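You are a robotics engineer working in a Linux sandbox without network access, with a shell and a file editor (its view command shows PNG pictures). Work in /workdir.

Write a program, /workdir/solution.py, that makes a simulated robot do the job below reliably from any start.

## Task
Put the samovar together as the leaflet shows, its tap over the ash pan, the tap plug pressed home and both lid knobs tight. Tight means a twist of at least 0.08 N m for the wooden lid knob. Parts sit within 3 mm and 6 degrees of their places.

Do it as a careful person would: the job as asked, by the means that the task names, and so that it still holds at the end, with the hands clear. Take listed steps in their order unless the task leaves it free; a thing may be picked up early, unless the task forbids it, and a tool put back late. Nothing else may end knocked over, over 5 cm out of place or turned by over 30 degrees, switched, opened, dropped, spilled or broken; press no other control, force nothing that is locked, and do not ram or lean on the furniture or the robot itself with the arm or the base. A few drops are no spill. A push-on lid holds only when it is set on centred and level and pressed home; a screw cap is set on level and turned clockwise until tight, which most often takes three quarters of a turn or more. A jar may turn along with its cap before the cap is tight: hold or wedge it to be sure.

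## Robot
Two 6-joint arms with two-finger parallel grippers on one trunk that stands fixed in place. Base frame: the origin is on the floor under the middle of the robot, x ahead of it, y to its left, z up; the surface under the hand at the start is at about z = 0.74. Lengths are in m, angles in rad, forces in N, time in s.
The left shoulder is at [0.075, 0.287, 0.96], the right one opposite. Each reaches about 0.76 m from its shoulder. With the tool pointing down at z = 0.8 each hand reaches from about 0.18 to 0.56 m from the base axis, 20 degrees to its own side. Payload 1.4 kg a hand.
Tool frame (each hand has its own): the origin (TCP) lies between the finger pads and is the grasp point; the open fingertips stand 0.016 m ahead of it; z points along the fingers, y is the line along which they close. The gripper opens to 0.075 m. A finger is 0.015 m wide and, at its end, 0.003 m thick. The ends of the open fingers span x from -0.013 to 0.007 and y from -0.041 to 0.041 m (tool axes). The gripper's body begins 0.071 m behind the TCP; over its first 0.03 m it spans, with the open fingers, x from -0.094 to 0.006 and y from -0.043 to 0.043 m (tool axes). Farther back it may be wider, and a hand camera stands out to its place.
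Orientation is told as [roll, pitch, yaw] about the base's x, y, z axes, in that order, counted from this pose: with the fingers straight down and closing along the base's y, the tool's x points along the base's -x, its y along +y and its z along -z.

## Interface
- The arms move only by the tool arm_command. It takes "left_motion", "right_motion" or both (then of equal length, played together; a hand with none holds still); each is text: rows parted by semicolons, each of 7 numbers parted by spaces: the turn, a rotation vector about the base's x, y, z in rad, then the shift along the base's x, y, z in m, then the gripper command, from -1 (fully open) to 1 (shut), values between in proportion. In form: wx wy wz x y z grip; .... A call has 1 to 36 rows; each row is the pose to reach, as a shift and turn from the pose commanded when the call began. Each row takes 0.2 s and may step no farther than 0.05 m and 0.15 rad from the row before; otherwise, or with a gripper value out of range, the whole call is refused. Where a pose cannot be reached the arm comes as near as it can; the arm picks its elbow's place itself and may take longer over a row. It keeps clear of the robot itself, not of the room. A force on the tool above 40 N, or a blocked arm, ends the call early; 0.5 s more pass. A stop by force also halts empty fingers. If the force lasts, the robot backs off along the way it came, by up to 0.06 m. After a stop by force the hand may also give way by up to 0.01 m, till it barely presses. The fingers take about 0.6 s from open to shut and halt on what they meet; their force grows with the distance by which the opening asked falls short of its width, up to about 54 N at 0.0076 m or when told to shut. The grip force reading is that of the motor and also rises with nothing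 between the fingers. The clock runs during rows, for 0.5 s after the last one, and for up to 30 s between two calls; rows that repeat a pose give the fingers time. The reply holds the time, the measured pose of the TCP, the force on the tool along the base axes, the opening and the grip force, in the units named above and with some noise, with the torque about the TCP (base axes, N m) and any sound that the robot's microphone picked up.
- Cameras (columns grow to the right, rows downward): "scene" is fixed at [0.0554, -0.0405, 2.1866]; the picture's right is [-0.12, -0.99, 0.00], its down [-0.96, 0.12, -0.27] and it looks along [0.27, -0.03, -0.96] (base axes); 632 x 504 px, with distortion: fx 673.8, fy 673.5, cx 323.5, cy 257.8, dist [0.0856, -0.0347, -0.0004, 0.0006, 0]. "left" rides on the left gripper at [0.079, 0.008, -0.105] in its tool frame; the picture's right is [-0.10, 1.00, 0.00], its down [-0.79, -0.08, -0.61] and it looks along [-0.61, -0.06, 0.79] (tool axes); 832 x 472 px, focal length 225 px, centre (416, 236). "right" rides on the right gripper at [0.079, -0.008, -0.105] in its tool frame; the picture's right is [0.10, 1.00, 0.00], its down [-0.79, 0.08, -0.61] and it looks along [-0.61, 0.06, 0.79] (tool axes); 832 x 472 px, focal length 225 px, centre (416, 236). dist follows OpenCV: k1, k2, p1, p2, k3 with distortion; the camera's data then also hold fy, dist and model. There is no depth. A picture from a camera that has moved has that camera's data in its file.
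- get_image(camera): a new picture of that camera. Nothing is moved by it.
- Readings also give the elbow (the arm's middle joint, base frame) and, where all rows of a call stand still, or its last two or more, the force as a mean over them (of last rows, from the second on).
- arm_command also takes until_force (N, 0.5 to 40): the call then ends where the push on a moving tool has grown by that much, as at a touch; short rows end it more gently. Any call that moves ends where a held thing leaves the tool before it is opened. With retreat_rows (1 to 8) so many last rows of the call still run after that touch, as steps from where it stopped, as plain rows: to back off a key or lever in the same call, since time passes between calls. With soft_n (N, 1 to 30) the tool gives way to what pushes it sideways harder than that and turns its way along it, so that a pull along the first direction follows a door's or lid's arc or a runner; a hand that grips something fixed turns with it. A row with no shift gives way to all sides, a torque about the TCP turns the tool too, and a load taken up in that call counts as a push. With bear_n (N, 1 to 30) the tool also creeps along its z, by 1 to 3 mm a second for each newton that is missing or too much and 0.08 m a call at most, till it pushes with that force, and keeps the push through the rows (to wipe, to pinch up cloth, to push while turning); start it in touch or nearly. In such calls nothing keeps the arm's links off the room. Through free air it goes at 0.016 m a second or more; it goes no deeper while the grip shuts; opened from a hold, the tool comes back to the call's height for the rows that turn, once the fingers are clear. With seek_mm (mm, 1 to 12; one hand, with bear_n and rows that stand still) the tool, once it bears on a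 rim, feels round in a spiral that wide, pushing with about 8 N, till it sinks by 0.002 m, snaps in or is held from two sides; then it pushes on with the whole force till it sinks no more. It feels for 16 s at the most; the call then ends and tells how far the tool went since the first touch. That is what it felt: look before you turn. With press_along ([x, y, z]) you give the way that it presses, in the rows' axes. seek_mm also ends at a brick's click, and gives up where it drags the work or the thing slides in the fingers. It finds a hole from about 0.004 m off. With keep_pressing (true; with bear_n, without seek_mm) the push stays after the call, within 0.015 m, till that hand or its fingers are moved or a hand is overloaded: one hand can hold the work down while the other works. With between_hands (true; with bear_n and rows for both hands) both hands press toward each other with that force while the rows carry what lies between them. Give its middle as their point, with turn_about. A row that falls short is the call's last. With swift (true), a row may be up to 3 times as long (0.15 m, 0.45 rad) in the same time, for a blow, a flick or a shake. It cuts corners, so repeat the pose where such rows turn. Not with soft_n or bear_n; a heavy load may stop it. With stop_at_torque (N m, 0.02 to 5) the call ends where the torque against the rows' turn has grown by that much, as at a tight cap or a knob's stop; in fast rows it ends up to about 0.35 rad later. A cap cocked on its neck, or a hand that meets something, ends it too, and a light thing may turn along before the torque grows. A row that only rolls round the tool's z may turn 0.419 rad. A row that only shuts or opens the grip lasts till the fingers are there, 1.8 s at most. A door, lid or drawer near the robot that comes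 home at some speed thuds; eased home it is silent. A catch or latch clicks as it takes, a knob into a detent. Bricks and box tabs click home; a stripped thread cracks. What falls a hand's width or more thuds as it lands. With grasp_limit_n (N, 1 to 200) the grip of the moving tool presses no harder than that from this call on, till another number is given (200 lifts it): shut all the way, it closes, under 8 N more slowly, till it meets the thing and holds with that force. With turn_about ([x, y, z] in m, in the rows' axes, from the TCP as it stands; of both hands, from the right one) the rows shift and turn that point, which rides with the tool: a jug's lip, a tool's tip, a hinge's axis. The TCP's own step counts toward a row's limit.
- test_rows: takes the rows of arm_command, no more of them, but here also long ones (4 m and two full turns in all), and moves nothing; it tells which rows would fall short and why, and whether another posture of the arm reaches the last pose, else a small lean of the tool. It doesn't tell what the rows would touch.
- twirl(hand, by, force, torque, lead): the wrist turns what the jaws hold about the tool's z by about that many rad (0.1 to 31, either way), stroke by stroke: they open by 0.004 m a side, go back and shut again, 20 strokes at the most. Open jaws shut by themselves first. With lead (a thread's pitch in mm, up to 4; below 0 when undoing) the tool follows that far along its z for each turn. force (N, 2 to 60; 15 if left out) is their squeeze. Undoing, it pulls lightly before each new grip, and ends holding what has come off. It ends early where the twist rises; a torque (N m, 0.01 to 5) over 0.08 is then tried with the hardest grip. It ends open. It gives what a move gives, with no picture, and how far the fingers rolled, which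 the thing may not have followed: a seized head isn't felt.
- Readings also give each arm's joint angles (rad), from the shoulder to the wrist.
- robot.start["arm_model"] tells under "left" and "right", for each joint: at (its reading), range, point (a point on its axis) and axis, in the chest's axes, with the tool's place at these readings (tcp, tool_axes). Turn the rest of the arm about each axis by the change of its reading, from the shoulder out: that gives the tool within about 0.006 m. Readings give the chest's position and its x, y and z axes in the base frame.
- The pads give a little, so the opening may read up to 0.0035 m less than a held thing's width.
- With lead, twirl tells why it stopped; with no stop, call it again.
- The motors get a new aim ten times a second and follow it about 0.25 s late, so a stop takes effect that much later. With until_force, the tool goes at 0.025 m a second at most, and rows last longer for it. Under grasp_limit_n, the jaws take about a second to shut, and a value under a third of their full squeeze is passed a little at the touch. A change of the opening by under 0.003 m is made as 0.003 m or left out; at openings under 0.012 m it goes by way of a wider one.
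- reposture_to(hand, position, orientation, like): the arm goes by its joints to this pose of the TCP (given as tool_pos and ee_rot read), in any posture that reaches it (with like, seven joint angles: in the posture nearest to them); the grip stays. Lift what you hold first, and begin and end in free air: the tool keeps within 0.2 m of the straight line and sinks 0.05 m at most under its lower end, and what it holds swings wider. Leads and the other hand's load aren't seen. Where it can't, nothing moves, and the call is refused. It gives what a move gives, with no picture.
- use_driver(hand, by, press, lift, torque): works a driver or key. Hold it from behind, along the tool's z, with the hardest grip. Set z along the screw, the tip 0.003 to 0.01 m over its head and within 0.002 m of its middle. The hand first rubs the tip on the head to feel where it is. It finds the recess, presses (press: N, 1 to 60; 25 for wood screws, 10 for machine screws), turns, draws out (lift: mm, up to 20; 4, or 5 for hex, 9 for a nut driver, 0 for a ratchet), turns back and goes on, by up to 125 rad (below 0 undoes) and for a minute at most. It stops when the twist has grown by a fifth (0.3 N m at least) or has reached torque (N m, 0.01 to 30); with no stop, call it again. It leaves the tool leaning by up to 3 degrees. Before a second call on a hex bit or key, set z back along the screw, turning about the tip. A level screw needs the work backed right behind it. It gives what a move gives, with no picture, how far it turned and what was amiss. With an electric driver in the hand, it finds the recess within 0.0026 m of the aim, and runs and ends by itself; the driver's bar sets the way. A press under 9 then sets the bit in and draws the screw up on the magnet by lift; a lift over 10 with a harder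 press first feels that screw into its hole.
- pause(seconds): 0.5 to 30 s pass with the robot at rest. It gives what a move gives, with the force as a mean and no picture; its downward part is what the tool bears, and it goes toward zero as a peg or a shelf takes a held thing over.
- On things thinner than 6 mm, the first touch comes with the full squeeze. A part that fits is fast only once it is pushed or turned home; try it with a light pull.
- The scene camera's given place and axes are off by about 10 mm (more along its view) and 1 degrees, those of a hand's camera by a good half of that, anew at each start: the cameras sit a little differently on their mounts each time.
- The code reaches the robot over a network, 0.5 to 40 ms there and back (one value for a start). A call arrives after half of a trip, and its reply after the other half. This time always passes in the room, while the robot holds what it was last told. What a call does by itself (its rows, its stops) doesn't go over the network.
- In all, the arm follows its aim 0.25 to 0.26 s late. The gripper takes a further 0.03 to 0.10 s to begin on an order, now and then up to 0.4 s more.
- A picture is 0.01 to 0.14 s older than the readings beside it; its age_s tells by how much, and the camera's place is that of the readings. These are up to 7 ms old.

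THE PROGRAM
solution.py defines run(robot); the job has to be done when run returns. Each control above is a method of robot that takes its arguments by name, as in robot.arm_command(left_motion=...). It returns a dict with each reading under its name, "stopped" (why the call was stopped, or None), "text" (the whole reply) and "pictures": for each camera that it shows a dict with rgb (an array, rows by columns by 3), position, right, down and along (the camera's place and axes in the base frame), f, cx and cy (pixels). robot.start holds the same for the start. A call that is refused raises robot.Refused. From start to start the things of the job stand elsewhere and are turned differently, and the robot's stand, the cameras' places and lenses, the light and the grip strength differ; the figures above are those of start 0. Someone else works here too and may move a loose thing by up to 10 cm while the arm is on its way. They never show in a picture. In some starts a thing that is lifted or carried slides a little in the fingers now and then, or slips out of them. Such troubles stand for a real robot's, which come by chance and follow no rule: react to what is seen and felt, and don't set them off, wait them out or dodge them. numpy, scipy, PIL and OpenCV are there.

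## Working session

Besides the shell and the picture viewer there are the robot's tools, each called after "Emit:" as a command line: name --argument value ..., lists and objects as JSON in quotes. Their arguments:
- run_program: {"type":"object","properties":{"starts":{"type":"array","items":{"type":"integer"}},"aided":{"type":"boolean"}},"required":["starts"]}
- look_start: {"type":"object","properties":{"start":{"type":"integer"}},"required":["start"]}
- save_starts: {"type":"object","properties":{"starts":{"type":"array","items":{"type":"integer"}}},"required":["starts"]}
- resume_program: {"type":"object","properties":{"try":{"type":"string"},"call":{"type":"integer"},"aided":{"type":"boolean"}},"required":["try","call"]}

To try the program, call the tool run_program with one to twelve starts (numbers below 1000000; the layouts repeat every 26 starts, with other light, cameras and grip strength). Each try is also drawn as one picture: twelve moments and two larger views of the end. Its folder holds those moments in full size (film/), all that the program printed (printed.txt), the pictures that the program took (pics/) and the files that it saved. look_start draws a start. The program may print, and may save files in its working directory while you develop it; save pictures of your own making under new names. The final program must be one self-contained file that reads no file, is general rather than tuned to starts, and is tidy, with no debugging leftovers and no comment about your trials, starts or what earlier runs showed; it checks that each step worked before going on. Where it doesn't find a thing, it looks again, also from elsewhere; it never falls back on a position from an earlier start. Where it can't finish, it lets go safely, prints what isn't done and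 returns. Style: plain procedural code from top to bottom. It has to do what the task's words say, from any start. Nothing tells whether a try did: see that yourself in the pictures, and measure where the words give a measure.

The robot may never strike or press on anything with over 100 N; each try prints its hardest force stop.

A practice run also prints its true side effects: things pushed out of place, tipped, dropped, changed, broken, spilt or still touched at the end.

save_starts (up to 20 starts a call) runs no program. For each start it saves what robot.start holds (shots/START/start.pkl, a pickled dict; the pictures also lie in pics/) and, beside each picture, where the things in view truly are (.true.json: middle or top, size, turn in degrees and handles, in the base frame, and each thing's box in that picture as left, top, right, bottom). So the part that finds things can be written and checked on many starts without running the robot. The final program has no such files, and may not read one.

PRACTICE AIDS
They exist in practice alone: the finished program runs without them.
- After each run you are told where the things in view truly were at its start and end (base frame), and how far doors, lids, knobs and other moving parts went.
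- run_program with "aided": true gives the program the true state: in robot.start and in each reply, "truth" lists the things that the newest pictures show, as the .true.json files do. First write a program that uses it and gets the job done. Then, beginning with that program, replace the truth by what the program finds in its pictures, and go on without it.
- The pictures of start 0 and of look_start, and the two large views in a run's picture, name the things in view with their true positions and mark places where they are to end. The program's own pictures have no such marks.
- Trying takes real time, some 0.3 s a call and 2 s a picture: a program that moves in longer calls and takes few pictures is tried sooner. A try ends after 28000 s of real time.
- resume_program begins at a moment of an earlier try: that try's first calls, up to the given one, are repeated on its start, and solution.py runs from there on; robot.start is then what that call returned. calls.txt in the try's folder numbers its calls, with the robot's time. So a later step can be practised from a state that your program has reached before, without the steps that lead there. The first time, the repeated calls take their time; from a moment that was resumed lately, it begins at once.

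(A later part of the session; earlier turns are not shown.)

Emit:
run_program --starts '[84,85,86,87,88,89,90,91,92,93,94,95]'

```text
start 84: the program ran to its end; ended at 1438 s after 784 calls; force stops 0; side effects: none; picture: runs/041_start84/film.png
truly, at the start (base frame, m): samovar firebox middle [0.558, 0.023, 0.768], turned 146.0 degrees; ash pan middle [0.287, 0.085, 0.752], turned 66.0 degrees; fire grate middle [0.614, 0.444, 0.75], turned -129.0 degrees; brass boiler middle [0.579, 0.269, 0.826], turned -78.0 degrees; boiler lid middle [0.54, -0.167, 0.751], turned 179.0 degrees; teapot crown middle [0.36, 0.24, 0.759], turned 175.0 degrees; enamel teapot middle [0.449, -0.414, 0.778], turned 135.0 degrees; tea strainer middle [0.324, -0.245, 0.756], turned 8.0 degrees; enamel teapot lid middle [0.361, -0.135, 0.754], turned 140.0 degrees; tap plug middle [0.328, 0.324, 0.769], turned -63.0 degrees; wooden lid knob middle [0.424, 0.12, 0.751], turned -65.0 degrees; wooden lid knob middle [0.49, 0.542, 0.751], turned -125.0 degrees; key block middle [0.328, 0.324, 0.748], turned -63.0 degrees
truly, at the end (base frame, m): samovar firebox middle [0.279, 0.06, 0.768], turned 180.0 degrees; ash pan middle [0.279, 0.083, 0.766], turned 180.0 degrees; brass boiler middle [0.278, 0.087, 0.87], turned -179.0 degrees; boiler lid middle [0.278, 0.062, 0.924], turned -179.0 degrees; teapot crown middle [0.278, 0.061, 0.954], turned 134.0 degrees; enamel teapot middle [0.279, 0.061, 1.001], turned -180.0 degrees; tea strainer middle [0.279, 0.059, 1.026], turned 26.0 degrees; enamel teapot lid middle [0.279, 0.059, 1.05], turned 126.0 degrees; tap plug middle [0.278, 0.155, 0.857], turned -2.0 degrees; wooden lid knob middle [0.222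, 0.061, 0.934], turned -93.0 degrees; wooden lid knob middle [0.334, 0.063, 0.934], turned -3.0 degrees; key block middle [0.331, 0.324, 0.748], turned -63.0 degrees
The samovar is put together.

start 85: the program ran to its end; ended at 1524 s after 864 calls; force stops 0; side effects: none; picture: runs/041_start85/film.png
truly, at the start (base frame, m): samovar firebox middle [0.549, 0.105, 0.768], turned -169.0 degrees; ash pan middle [0.407, 0.059, 0.752], turned 8.0 degrees; fire grate middle [0.308, 0.482, 0.75], turned -8.0 degrees; brass boiler middle [0.551, 0.311, 0.826], turned -94.0 degrees; boiler lid middle [0.607, -0.119, 0.751], turned -171.0 degrees; teapot crown middle [0.378, -0.075, 0.759], turned 78.0 degrees; enamel teapot middle [0.623, -0.329, 0.778], turned -64.0 degrees; tea strainer middle [0.36, -0.237, 0.756], turned 102.0 degrees; enamel teapot lid middle [0.491, -0.282, 0.754], turned 88.0 degrees; tap plug middle [0.37, 0.37, 0.769], turned -61.0 degrees; wooden lid knob middle [0.364, 0.21, 0.751], turned 159.0 degrees; wooden lid knob middle [0.326, 0.139, 0.751], turned -94.0 degrees; key block middle [0.37, 0.37, 0.748], turned -61.0 degrees
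truly, at the end (base frame, m): samovar firebox middle [0.336, 0.059, 0.768], turned 164.0 degrees; brass boiler middle [0.342, 0.085, 0.87], turned 164.0 degrees; boiler lid middle [0.335, 0.061, 0.924], turned 165.0 degrees; teapot crown middle [0.336, 0.061, 0.954], turned 46.0 degrees; enamel teapot middle [0.337, 0.06, 1.001], turned 165.0 degrees; tea strainer middle [0.337, 0.06, 1.026], turned 121.0 degrees; enamel teapot lid middle [0.337, 0.06, 1.05], turned 134.0 degrees; tap plug middle [0.36, 0.151, 0.857], turned -16.0 degrees; wooden lid knob middle [0.281, 0.075, 0.934], turned 164.0 degrees; wooden lid knob middle [0.389, 0.046, 0.934], turned 27.0 degrees; key block middle [0.369, 0.37, 0.748], turned -61.0 degrees
The samovar is put together.

start 86: the program ran to its end; ended at 1522 s after 846 calls; force stops 0; side effects: none; picture: runs/041_start86/film.png
truly, at the start (base frame, m): samovar firebox middle [0.546, 0.022, 0.768], turned 90.0 degrees; ash pan middle [0.295, 0.208, 0.752], turned -98.0 degrees; fire grate middle [0.515, 0.441, 0.75], turned -101.0 degrees; brass boiler middle [0.497, 0.231, 0.826], turned -85.0 degrees; boiler lid middle [0.529, -0.152, 0.751], turned 95.0 degrees; teapot crown middle [0.261, -0.256, 0.759], turned -77.0 degrees; enamel teapot middle [0.452, -0.387, 0.778], turned -61.0 degrees; tea strainer middle [0.399, -0.034, 0.756], turned 105.0 degrees; enamel teapot lid middle [0.403, -0.144, 0.754], turned 10.0 degrees; tap plug middle [0.382, 0.411, 0.769], turned -119.0 degrees; wooden lid knob middle [0.237, 0.123, 0.751], turned 80.0 degrees; wooden lid knob middle [0.255, 0.306, 0.751], turned -127.0 degrees; key block middle [0.382, 0.411, 0.748], turned -119.0 degrees
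truly, at the end (base frame, m): samovar firebox middle [0.296, 0.077, 0.768], turned 165.0 degrees; ash pan middle [0.302, 0.099, 0.766], turned 165.0 degrees; brass boiler middle [0.301, 0.1, 0.87], turned 166.0 degrees; boiler lid middle [0.296, 0.075, 0.924], turned 167.0 degrees; teapot crown middle [0.296, 0.075, 0.954], turned -30.0 degrees; enamel teapot middle [0.297, 0.076, 1.001], turned 166.0 degrees; tea strainer middle [0.297, 0.076, 1.026], turned 106.0 degrees; enamel teapot lid middle [0.296, 0.076, 1.05], turned 12.0 degrees; tap plug middle [0.318, 0.166, 0.857], turned 166.0 degrees; wooden lid knob middle [0.242, 0.088, 0.934], turned 53.0 degrees; wooden lid knob middle [0.351, 0.062, 0.934], turned 38.0 degrees; key block middle [0.383, 0.411, 0.748], turned -119.0 degrees
Trying again, since the knob 2 has been moved.
Trying again, since the knob 2 has been moved.
Trying again, since the pan is not where it was.
Trying again, since the left arm fell short.
The samovar is put together.

start 87: the program ran to its end; ended at 1659 s after 927 calls; force stops 0; side effects: none; picture: runs/041_start87/film.png
truly, at the start (base frame, m): samovar firebox middle [0.519, -0.067, 0.768], turned 168.0 degrees; ash pan middle [0.372, -0.007, 0.752], turned 14.0 degrees; fire grate middle [0.53, 0.364, 0.75], turned 7.0 degrees; brass boiler middle [0.607, 0.154, 0.826], turned -84.0 degrees; boiler lid middle [0.646, -0.285, 0.751], turned 61.0 degrees; teapot crown middle [0.395, -0.203, 0.759], turned 146.0 degrees; enamel teapot middle [0.537, -0.485, 0.778], turned -33.0 degrees; tea strainer middle [0.377, -0.422, 0.756], turned 144.0 degrees; enamel teapot lid middle [0.483, -0.315, 0.754], turned 115.0 degrees; tap plug middle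 [0.451, 0.21, 0.769], turned -74.0 degrees; wooden lid knob middle [0.45, 0.06, 0.751], turned 3.0 degrees; wooden lid knob middle [0.39, 0.16, 0.751], turned 74.0 degrees; key block middle [0.451, 0.21, 0.748], turned -74.0 degrees
truly, at the end (base frame, m): samovar firebox middle [0.367, 0.045, 0.768], turned -179.0 degrees; brass boiler middle [0.369, 0.071, 0.87], turned -179.0 degrees; boiler lid middle [0.368, 0.047, 0.924], turned -177.0 degrees; teapot crown middle [0.369, 0.046, 0.954], turned 177.0 degrees; enamel teapot middle [0.37, 0.046, 1.001], turned -179.0 degrees; tea strainer middle [0.37, 0.048, 1.026], turned -145.0 degrees; enamel teapot lid middle [0.371, 0.048, 1.05], turned 160.0 degrees; wooden lid knob middle [0.313, 0.044, 0.934], turned 50.0 degrees; wooden lid knob middle [0.424, 0.049, 0.934], turned -165.0 degrees; key block middle [0.453, 0.21, 0.748], turned -74.0 degrees
Trying again, since the knob 1 moved as the fingers shut.
The samovar is put together.

start 88: the program ran to its end; ended at 1587 s after 920 calls; force stops 0; side effects: none; picture: runs/041_start88/film.png
truly, at the start (base frame, m): samovar firebox middle [0.531, 0.025, 0.768], turned -90.0 degrees; ash pan middle [0.329, 0.067, 0.752], turned 100.0 degrees; fire grate middle [0.554, 0.507, 0.75], turned -21.0 degrees; brass boiler middle [0.632, 0.23, 0.826], turned -90.0 degrees; boiler lid middle [0.469, -0.188, 0.751], turned -83.0 degrees; teapot crown middle [0.643, 0.008, 0.759], turned 177.0 degrees; enamel teapot middle [0.535, -0.399, 0.778], turned 170.0 degrees; tea strainer middle [0.318, -0.082, 0.756], turned -57.0 degrees; enamel teapot lid middle [0.326, -0.35, 0.754], turned 76.0 degrees; tap plug middle [0.465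, 0.393, 0.769], turned -72.0 degrees; wooden lid knob middle [0.495, -0.071, 0.751], turned 100.0 degrees; wooden lid knob middle [0.299, 0.189, 0.751], turned -13.0 degrees; key block middle [0.465, 0.393, 0.748], turned -72.0 degrees
truly, at the end (base frame, m): samovar firebox middle [0.351, 0.07, 0.768], turned 166.0 degrees; brass boiler middle [0.355, 0.093, 0.87], turned 167.0 degrees; boiler lid middle [0.351, 0.069, 0.924], turned -12.0 degrees; teapot crown middle [0.35, 0.068, 0.954], turned 162.0 degrees; enamel teapot middle [0.351, 0.069, 1.001], turned 167.0 degrees; tea strainer middle [0.352, 0.071, 1.026], turned -72.0 degrees; enamel teapot lid middle [0.352, 0.071, 1.05], turned -177.0 degrees; tap plug middle [0.37, 0.16, 0.857], turned -13.0 degrees; wooden lid knob middle [0.296, 0.08, 0.934], turned -33.0 degrees; wooden lid knob middle [0.406, 0.057, 0.934], turned 111.0 degrees; key block middle [0.467, 0.393, 0.748], turned -72.0 degrees
Trying again, since the boiler is not where it was.
The samovar is put together.

start 89: the program ran to its end; ended at 1679 s after 931 calls; force stops 0; side effects: none; picture: runs/041_start89/film.png
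truly, at the start (base frame, m): samovar firebox middle [0.54, 0.052, 0.768], turned -127.0 degrees; ash pan middle [0.366, 0.119, 0.752], turned -92.0 degrees; fire grate middle [0.424, 0.24, 0.75], turned 47.0 degrees; brass boiler middle [0.615, 0.301, 0.826], turned 2.0 degrees; boiler lid middle [0.579, -0.217, 0.751], turned -2.0 degrees; teapot crown middle [0.354, -0.442, 0.759], turned -102.0 degrees; enamel teapot middle [0.539, -0.443, 0.778], turned -12.0 degrees; tea strainer middle [0.448, -0.115, 0.756], turned -21.0 degrees; enamel teapot lid middle [0.444, -0.291, 0.754], turned 27.0 degrees; tap plug middle [0.375, 0.358, 0.769], turned -98.0 degrees; wooden lid knob middle [0.389, 0.034, 0.751], turned -160.0 degrees; wooden lid knob middle [0.35, 0.249, 0.751], turned -73.0 degrees; key block middle [0.375, 0.358, 0.748], turned -98.0 degrees
truly, at the end (base frame, m): samovar firebox middle [0.336, -0.017, 0.768], turned 166.0 degrees; brass boiler middle [0.343, 0.008, 0.87], turned 167.0 degrees; boiler lid middle [0.337, -0.019, 0.924], turned -15.0 degrees; teapot crown middle [0.336, -0.018, 0.954], turned -25.0 degrees; enamel teapot middle [0.338, -0.019, 1.001], turned 167.0 degrees; tea strainer middle [0.338, -0.018, 1.026], turned -81.0 degrees; enamel teapot lid middle [0.338, -0.019, 1.05], turned 75.0 degrees; tap plug middle [0.358, 0.074, 0.857], turned 166.0 degrees; wooden lid knob middle [0.283, -0.004, 0.934], turned -70.0 degrees; wooden lid knob middle [0.391, -0.034, 0.934], turned -176.0 degrees; key block middle [0.375, 0.358, 0.748], turned -98.0 degrees
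The samovar is put together.

start 90: the program ran to its end; ended at 1363 s after 769 calls; force stops 0; side effects: none; picture: runs/041_start90/film.png
truly, at the start (base frame, m): samovar firebox middle [0.515, 0.002, 0.768], turned -88.0 degrees; ash pan middle [0.417, 0.207, 0.752], turned -7.0 degrees; fire grate middle [0.343, 0.453, 0.75], turned -11.0 degrees; brass boiler middle [0.743, 0.147, 0.826], turned 178.0 degrees; boiler lid middle [0.519, -0.158, 0.751], turned 92.0 degrees; teapot crown middle [0.4, -0.015, 0.759], turned 103.0 degrees; enamel teapot middle [0.588, -0.339, 0.778], turned 52.0 degrees; tea strainer middle [0.348, -0.121, 0.756], turned -99.0 degrees; enamel teapot lid middle [0.332, -0.436, 0.754], turned -151.0 degrees; tap plug middle [0.56, 0.308, 0.769], turned -128.0 degrees; wooden lid knob middle [0.492, 0.402, 0.751], turned -102.0 degrees; wooden lid knob middle [0.49, 0.355, 0.751], turned -108.0 degrees; key block middle [0.56, 0.308, 0.748], turned -128.0 degrees
truly, at the end (base frame, m): samovar firebox middle [0.326, 0.102, 0.768], turned -180.0 degrees; brass boiler middle [0.326, 0.127, 0.87], turned 178.0 degrees; boiler lid middle [0.326, 0.102, 0.924], turned 178.0 degrees; teapot crown middle [0.324, 0.102, 0.954], turned 57.0 degrees; enamel teapot middle [0.326, 0.102, 1.001], turned 179.0 degrees; tea strainer middle [0.326, 0.102, 1.026], turned -78.0 degrees; enamel teapot lid middle [0.326, 0.102, 1.05], turned -32.0 degrees; wooden lid knob middle [0.27, 0.104, 0.934], turned -180.0 degrees; wooden lid knob middle [0.382, 0.1, 0.934], turned -171.0 degrees
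Trying again, since the left arm stopped in row 7 (left hand): the held thing left the tool.
The samovar is put together.

start 91: the program ran to its end; ended at 1222 s after 573 calls; force stops 0; side effects: none; picture: runs/041_start91/film.png
truly, at the start (base frame, m): samovar firebox middle [0.534, -0.012, 0.768], turned -89.0 degrees; ash pan middle [0.373, 0.145, 0.752], turned -31.0 degrees; fire grate middle [0.607, 0.432, 0.75], turned 65.0 degrees; brass boiler middle [0.556, 0.195, 0.826], turned -92.0 degrees; boiler lid middle [0.57, -0.181, 0.751], turned 106.0 degrees; teapot crown middle [0.385, -0.055, 0.759], turned -57.0 degrees; enamel teapot middle [0.536, -0.4, 0.778], turned 58.0 degrees; tea strainer middle [0.321, -0.367, 0.756], turned 3.0 degrees; enamel teapot lid middle [0.4, -0.299, 0.754], turned -178.0 degrees; tap plug middle [0.311, 0.272, 0.769], turned -126.0 degrees; wooden lid knob middle [0.416, 0.287, 0.751], turned 107.0 degrees; wooden lid knob middle [0.364, 0.37, 0.751], turned -120.0 degrees; key block middle [0.311, 0.272, 0.748], turned -126.0 degrees
truly, at the end (base frame, m): samovar firebox middle [0.336, 0.058, 0.768], turned 164.0 degrees; ash pan middle [0.407, -0.185, 0.752], turned -120.0 degrees; fire grate middle [0.607, 0.432, 0.75], turned 65.0 degrees; brass boiler middle [0.555, 0.237, 0.833], turned -85.0 degrees; boiler lid middle [0.57, -0.181, 0.751], turned 106.0 degrees; teapot crown middle [0.405, 0.453, 0.759], turned 108.0 degrees; enamel teapot middle [0.536, -0.4, 0.778], turned 58.0 degrees; tea strainer middle [0.321, -0.367, 0.756], turned 3.0 degrees; enamel teapot lid middle [0.4, -0.299, 0.754], turned -178.0 degrees; tap plug middle [0.311, 0.272, 0.769], turned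 -126.0 degrees; wooden lid knob middle [0.416, 0.287, 0.751], turned 107.0 degrees; wooden lid knob middle [0.364, 0.37, 0.751], turned -120.0 degrees; key block middle [0.311, 0.272, 0.748], turned -126.0 degrees
Trying again, since the pan is not where it was.
Trying again, since the left arm stopped in row 6 (left hand): the held thing left the tool.
Trying again, since the pan was not found.
Trying again, since the boiler was not found.
Trying again, since the boiler was not found.
Trying again, since the boiler was not found.
Trying again, since the boiler was not found.
Trying again, since the boiler was not found.
Trying again, since the boiler was not found.
Trying again, since the boiler was not found.
Trying again, since the boiler was not found.
Trying again, since the boiler was not found.
Trying again, since the boiler was not found.
Trying again, since the boiler was not found.
Trying again, since the boiler was not found.
Stopping, since the pan could not be put in its place. Not done: pan, grate, boiler, plug, lid, knob 1, knob 2, crown, teapot, strainer, cap

start 92: the program ran to its end; ended at 1683 s after 932 calls; force stops 0; side effects: none; picture: runs/041_start92/film.png
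truly, at the start (base frame, m): samovar firebox middle [0.522, -0.014, 0.768], turned 14.0 degrees; ash pan middle [0.396, 0.169, 0.752], turned -85.0 degrees; fire grate middle [0.453, 0.433, 0.75], turned -99.0 degrees; brass boiler middle [0.618, 0.226, 0.826], turned -61.0 degrees; boiler lid middle [0.531, -0.179, 0.751], turned -86.0 degrees; teapot crown middle [0.39, 0.027, 0.759], turned -51.0 degrees; enamel teapot middle [0.554, -0.371, 0.778], turned -112.0 degrees; tea strainer middle [0.37, -0.376, 0.756], turned 167.0 degrees; enamel teapot lid middle [0.378, -0.155, 0.754], turned -26.0 degrees; tap plug middle [0.437, 0.319, 0.769], turned -96.0 degrees; wooden lid knob middle [0.311, 0.317, 0.751], turned -164.0 degrees; wooden lid knob middle [0.363, 0.261, 0.751], turned 89.0 degrees; key block middle [0.437, 0.319, 0.748], turned -96.0 degrees
truly, at the end (base frame, m): samovar firebox middle [0.335, 0.008, 0.768], turned 166.0 degrees; brass boiler middle [0.341, 0.031, 0.87], turned 164.0 degrees; boiler lid middle [0.336, 0.007, 0.924], turned -15.0 degrees; teapot crown middle [0.335, 0.007, 0.954], turned 7.0 degrees; enamel teapot middle [0.334, 0.008, 1.001], turned 165.0 degrees; tea strainer middle [0.335, 0.009, 1.026], turned -134.0 degrees; enamel teapot lid middle [0.335, 0.009, 1.05], turned 4.0 degrees; tap plug middle [0.36, 0.097, 0.857], turned 165.0 degrees; wooden lid knob middle [0.282, 0.022, 0.934], turned -120.0 degrees; wooden lid knob middle [0.39, -0.008, 0.934], turned 28.0 degrees
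Trying again, since the knob 1 is not where it was.
The samovar is put together.

start 93: the program ran to its end; ended at 1328 s after 745 calls; force stops 0; side effects: none; picture: runs/041_start93/film.png
truly, at the start (base frame, m): samovar firebox middle [0.523, -0.041, 0.768], turned -18.0 degrees; ash pan middle [0.341, 0.156, 0.752], turned 2.0 degrees; fire grate middle [0.623, 0.405, 0.75], turned 52.0 degrees; brass boiler middle [0.557, 0.192, 0.826], turned -83.0 degrees; boiler lid middle [0.565, -0.224, 0.751], turned -83.0 degrees; teapot crown middle [0.345, -0.147, 0.759], turned -65.0 degrees; enamel teapot middle [0.539, -0.419, 0.778], turned -10.0 degrees; tea strainer middle [0.392, 0.017, 0.756], turned -29.0 degrees; enamel teapot lid middle [0.406, -0.26, 0.754], turned -109.0 degrees; tap plug middle [0.521, 0.347, 0.769], turned -57.0 degrees; wooden lid knob middle [0.334, 0.275, 0.751], turned -142.0 degrees; wooden lid knob middle [0.457, 0.417, 0.751], turned 149.0 degrees; key block middle [0.521, 0.347, 0.748], turned -57.0 degrees
truly, at the end (base frame, m): samovar firebox middle [0.32, 0.122, 0.768], turned -179.0 degrees; ash pan middle [0.319, 0.145, 0.766], turned -179.0 degrees; brass boiler middle [0.317, 0.149, 0.87], turned -179.0 degrees; boiler lid middle [0.319, 0.123, 0.924], turned 1.0 degrees; teapot crown middle [0.318, 0.124, 0.954], turned -34.0 degrees; enamel teapot middle [0.32, 0.124, 1.001], turned -179.0 degrees; tea strainer middle [0.32, 0.125, 1.026], turned -44.0 degrees; enamel teapot lid middle [0.32, 0.126, 1.05], turned -48.0 degrees; tap plug middle [0.317, 0.217, 0.857], turned -1.0 degrees; wooden lid knob middle [0.263, 0.122, 0.934], turned 175.0 degrees; wooden lid knob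 middle [0.375, 0.124, 0.934], turned -165.0 degrees; key block middle [0.522, 0.347, 0.748], turned -57.0 degrees
Trying again, since the knob 2 is not where it was.
The samovar is put together.

start 94: the program ran to its end; ended at 1597 s after 892 calls; force stops 0; side effects: none; picture: runs/041_start94/film.png
truly, at the start (base frame, m): samovar firebox middle [0.595, 0.059, 0.768], turned 23.0 degrees; ash pan middle [0.399, 0.088, 0.752], turned -21.0 degrees; fire grate middle [0.373, 0.219, 0.75], turned 92.0 degrees; brass boiler middle [0.616, 0.26, 0.826], turned -88.0 degrees; boiler lid middle [0.527, -0.127, 0.751], turned 84.0 degrees; teapot crown middle [0.314, -0.096, 0.759], turned -24.0 degrees; enamel teapot middle [0.551, -0.378, 0.778], turned -112.0 degrees; tea strainer middle [0.34, -0.319, 0.756], turned 5.0 degrees; enamel teapot lid middle [0.372, -0.224, 0.754], turned 53.0 degrees; tap plug middle [0.367, 0.295, 0.769], turned -100.0 degrees; wooden lid knob middle [0.305, 0.2, 0.751], turned 97.0 degrees; wooden lid knob middle [0.447, 0.226, 0.751], turned -59.0 degrees; key block middle [0.367, 0.295, 0.748], turned -100.0 degrees
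truly, at the end (base frame, m): samovar firebox middle [0.338, -0.051, 0.768], turned 166.0 degrees; brass boiler middle [0.345, -0.028, 0.87], turned 164.0 degrees; boiler lid middle [0.337, -0.053, 0.924], turned 164.0 degrees; teapot crown middle [0.337, -0.053, 0.954], turned -25.0 degrees; enamel teapot middle [0.336, -0.052, 1.001], turned 165.0 degrees; tea strainer middle [0.336, -0.052, 1.026], turned 89.0 degrees; enamel teapot lid middle [0.337, -0.051, 1.05], turned 83.0 degrees; wooden lid knob middle [0.283, -0.037, 0.934], turned -174.0 degrees; wooden lid knob middle [0.391, -0.068, 0.934], turned -30.0 degrees
Trying again, since the pan is not where it was.
Trying again, since the fingers missed the knob 1.
Looking from where the camera is, since the right arm fell short.
The samovar is put together.

start 95: the program ran to its end; ended at 1640 s after 957 calls; force stops 0; side effects: none; picture: runs/041_start95/film.png
truly, at the start (base frame, m): samovar firebox middle [0.506, 0.115, 0.768], turned -63.0 degrees; ash pan middle [0.482, 0.388, 0.752], turned -87.0 degrees; fire grate middle [0.605, 0.593, 0.75], turned 173.0 degrees; brass boiler middle [0.689, 0.334, 0.826], turned -91.0 degrees; boiler lid middle [0.621, -0.067, 0.751], turned -168.0 degrees; teapot crown middle [0.373, -0.269, 0.759], turned -8.0 degrees; enamel teapot middle [0.552, -0.29, 0.778], turned -106.0 degrees; tea strainer middle [0.374, 0.052, 0.756], turned 161.0 degrees; enamel teapot lid middle [0.381, -0.112, 0.754], turned -15.0 degrees; tap plug middle [0.364, 0.346, 0.769], turned -91.0 degrees; wooden lid knob middle [0.428, 0.249, 0.751], turned 22.0 degrees; wooden lid knob middle [0.631, 0.509, 0.751], turned 35.0 degrees; key block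 middle [0.364, 0.346, 0.748], turned -91.0 degrees
truly, at the end (base frame, m): samovar firebox middle [0.381, 0.084, 0.768], turned -163.0 degrees; brass boiler middle [0.371, 0.109, 0.87], turned -163.0 degrees; boiler lid middle [0.378, 0.082, 0.924], turned -163.0 degrees; teapot crown middle [0.379, 0.085, 0.954], turned 34.0 degrees; enamel teapot middle [0.38, 0.085, 1.001], turned -163.0 degrees; tea strainer middle [0.38, 0.084, 1.026], turned 169.0 degrees; enamel teapot lid middle [0.38, 0.084, 1.05], turned 1.0 degrees; tap plug middle [0.351, 0.174, 0.857], turned -163.0 degrees; wooden lid knob middle [0.431, 0.099, 0.934], turned 115.0 degrees; wooden lid knob middle [0.324, 0.066, 0.934], turned 47.0 degrees; key block middle [0.366, 0.346, 0.748], turned -91.0 degrees
Trying again, since the left arm stopped in row 10 (left hand): the held thing left the tool.
The samovar is put together.
```

View /workdir/runs/041_start91/film.png

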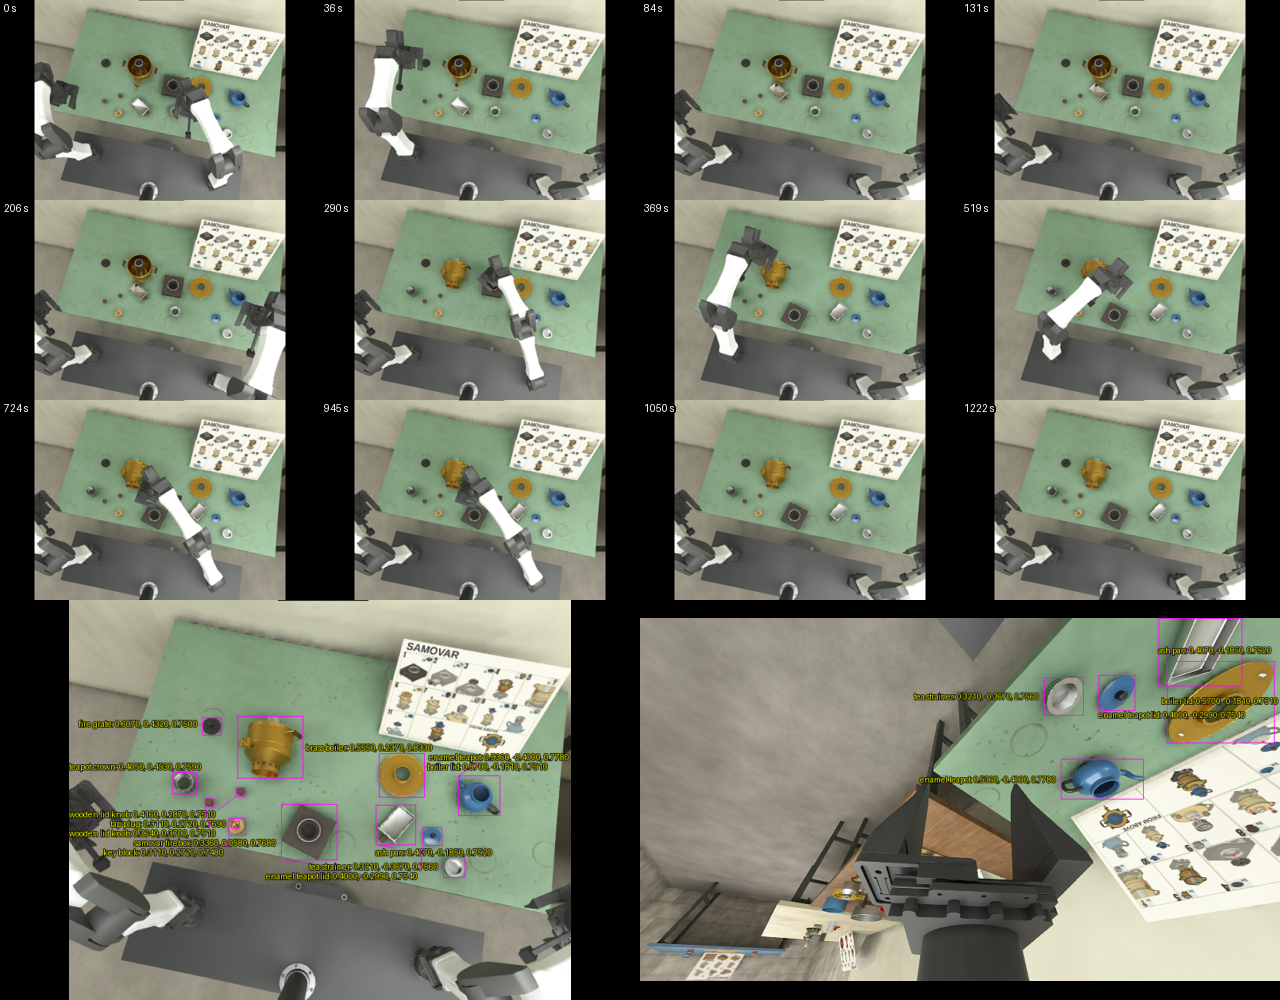

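```bash
cd /workdir/runs/041_start91; ls; ls pics | head -5; ls pics | wc -l; grep -n -a "left the tool" calls.txt | cut -c1-250; sed -n 1,5p calls.txt | cut -c1-200; cd /workdir/dev; sed -n 100,135p src/g_survey.py
```

```text
calls.txt
film
film.png
pics
printed.txt
solution.py
000_left.json
000_left.png
000_right.json
000_right.png
000_scene.json
480
1 3.3 s arm_command
2 5.2 s arm_command
3 5.2 s get_image
4 8.9 s arm_command
5 8.9 s get_image
    if free > 1 and norm(q[free - 1] - q[0]) > 0.03:
        follow(hand, glide(q[:free], 0.08))


def find_again(name):
    """Searches for a part round its last place, from several sides, and then on the whole table."""
    target = np.r_[where(name)[:2, 3], TABLE] if name in S.parent else None
    views, eyes = [], []

    def found(least):
        if name == "plug" or name == S.parent.get("plug"):
            find(views, "block", least)
            return find(views, "plug", least - 0.08, fallen=True)
        return find(views, name, least, fallen=True)

    for k in range(0 if target is None else 3):
        hand = "left" if target[1] > (0.25 if k % 2 else -0.25) else "right"
        park(OTHER[hand])
        goal = vantage(hand, target, 0.08, 0.33, 0.9, eyes, 0.96)
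        if goal is not None:
            take_post(hand, goal)
            look(hand)
            views.append(S.view[hand])
            eyes.append(camera_frame(S.arm[hand])[0][:3, 3])
            if len(views) > 1 and found(0.38):
                return
    views += sweep("left", 1) + sweep("right", 1)
    if not found(0.3):
        raise Trouble(f"the {name} was not found")
```

```bash
cd /workdir; ls; ls dev; wc -l dev/src/*.py solution.py; diff solution.py dev/final_041.py && echo same
```

```text
dev
pics
runs
shots
solution.py
start0
OB.pkl
ba0.py
ba1.py
ba2.py
bal.py
build.py
common.py
drop.py
drop1.py
dry.py
e1.py
ed.py
env.sh
es.py
ev.py
evdump.py
ex1.py
ex2.py
ex3.py
ex4.py
exbase.py
final_041.py
g0.py
geo.py
h1.py
hand.pkl
harness.py
j1.py
j2.py
j3.py
j4.py
k1.py
k2.py
kdump.py
kin0.py
ks.py
kt.py
lagfit.py
lib0.py
lint.py
mid.sh
mock.py
mock.sh
mv.py
n.sh
off1.py
old
ov.sh
par.json
res.sh
rp.py
rt.py
sc.py
shapes.py
sim0.py
slot.py
slot2.py
src
src_030
src_035
src_036
src_040
src_041
st.py
sv.py
t1.py
t2.py
t3.py
t4.py
t5.py
v1.py
v2.py
   152 dev/src/a_base.py
   151 dev/src/b_shapes.py
   138 dev/src/c_filter.py
   274 dev/src/d_vision.py
   187 dev/src/e_find.py
   280 dev/src/f_motion.py
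   130 dev/src/g_survey.py
   316 dev/src/h_plan.py
   552 dev/src/i_handle.py
   106 dev/src/z_run.py
  2245 solution.py
  4531 total
same
```

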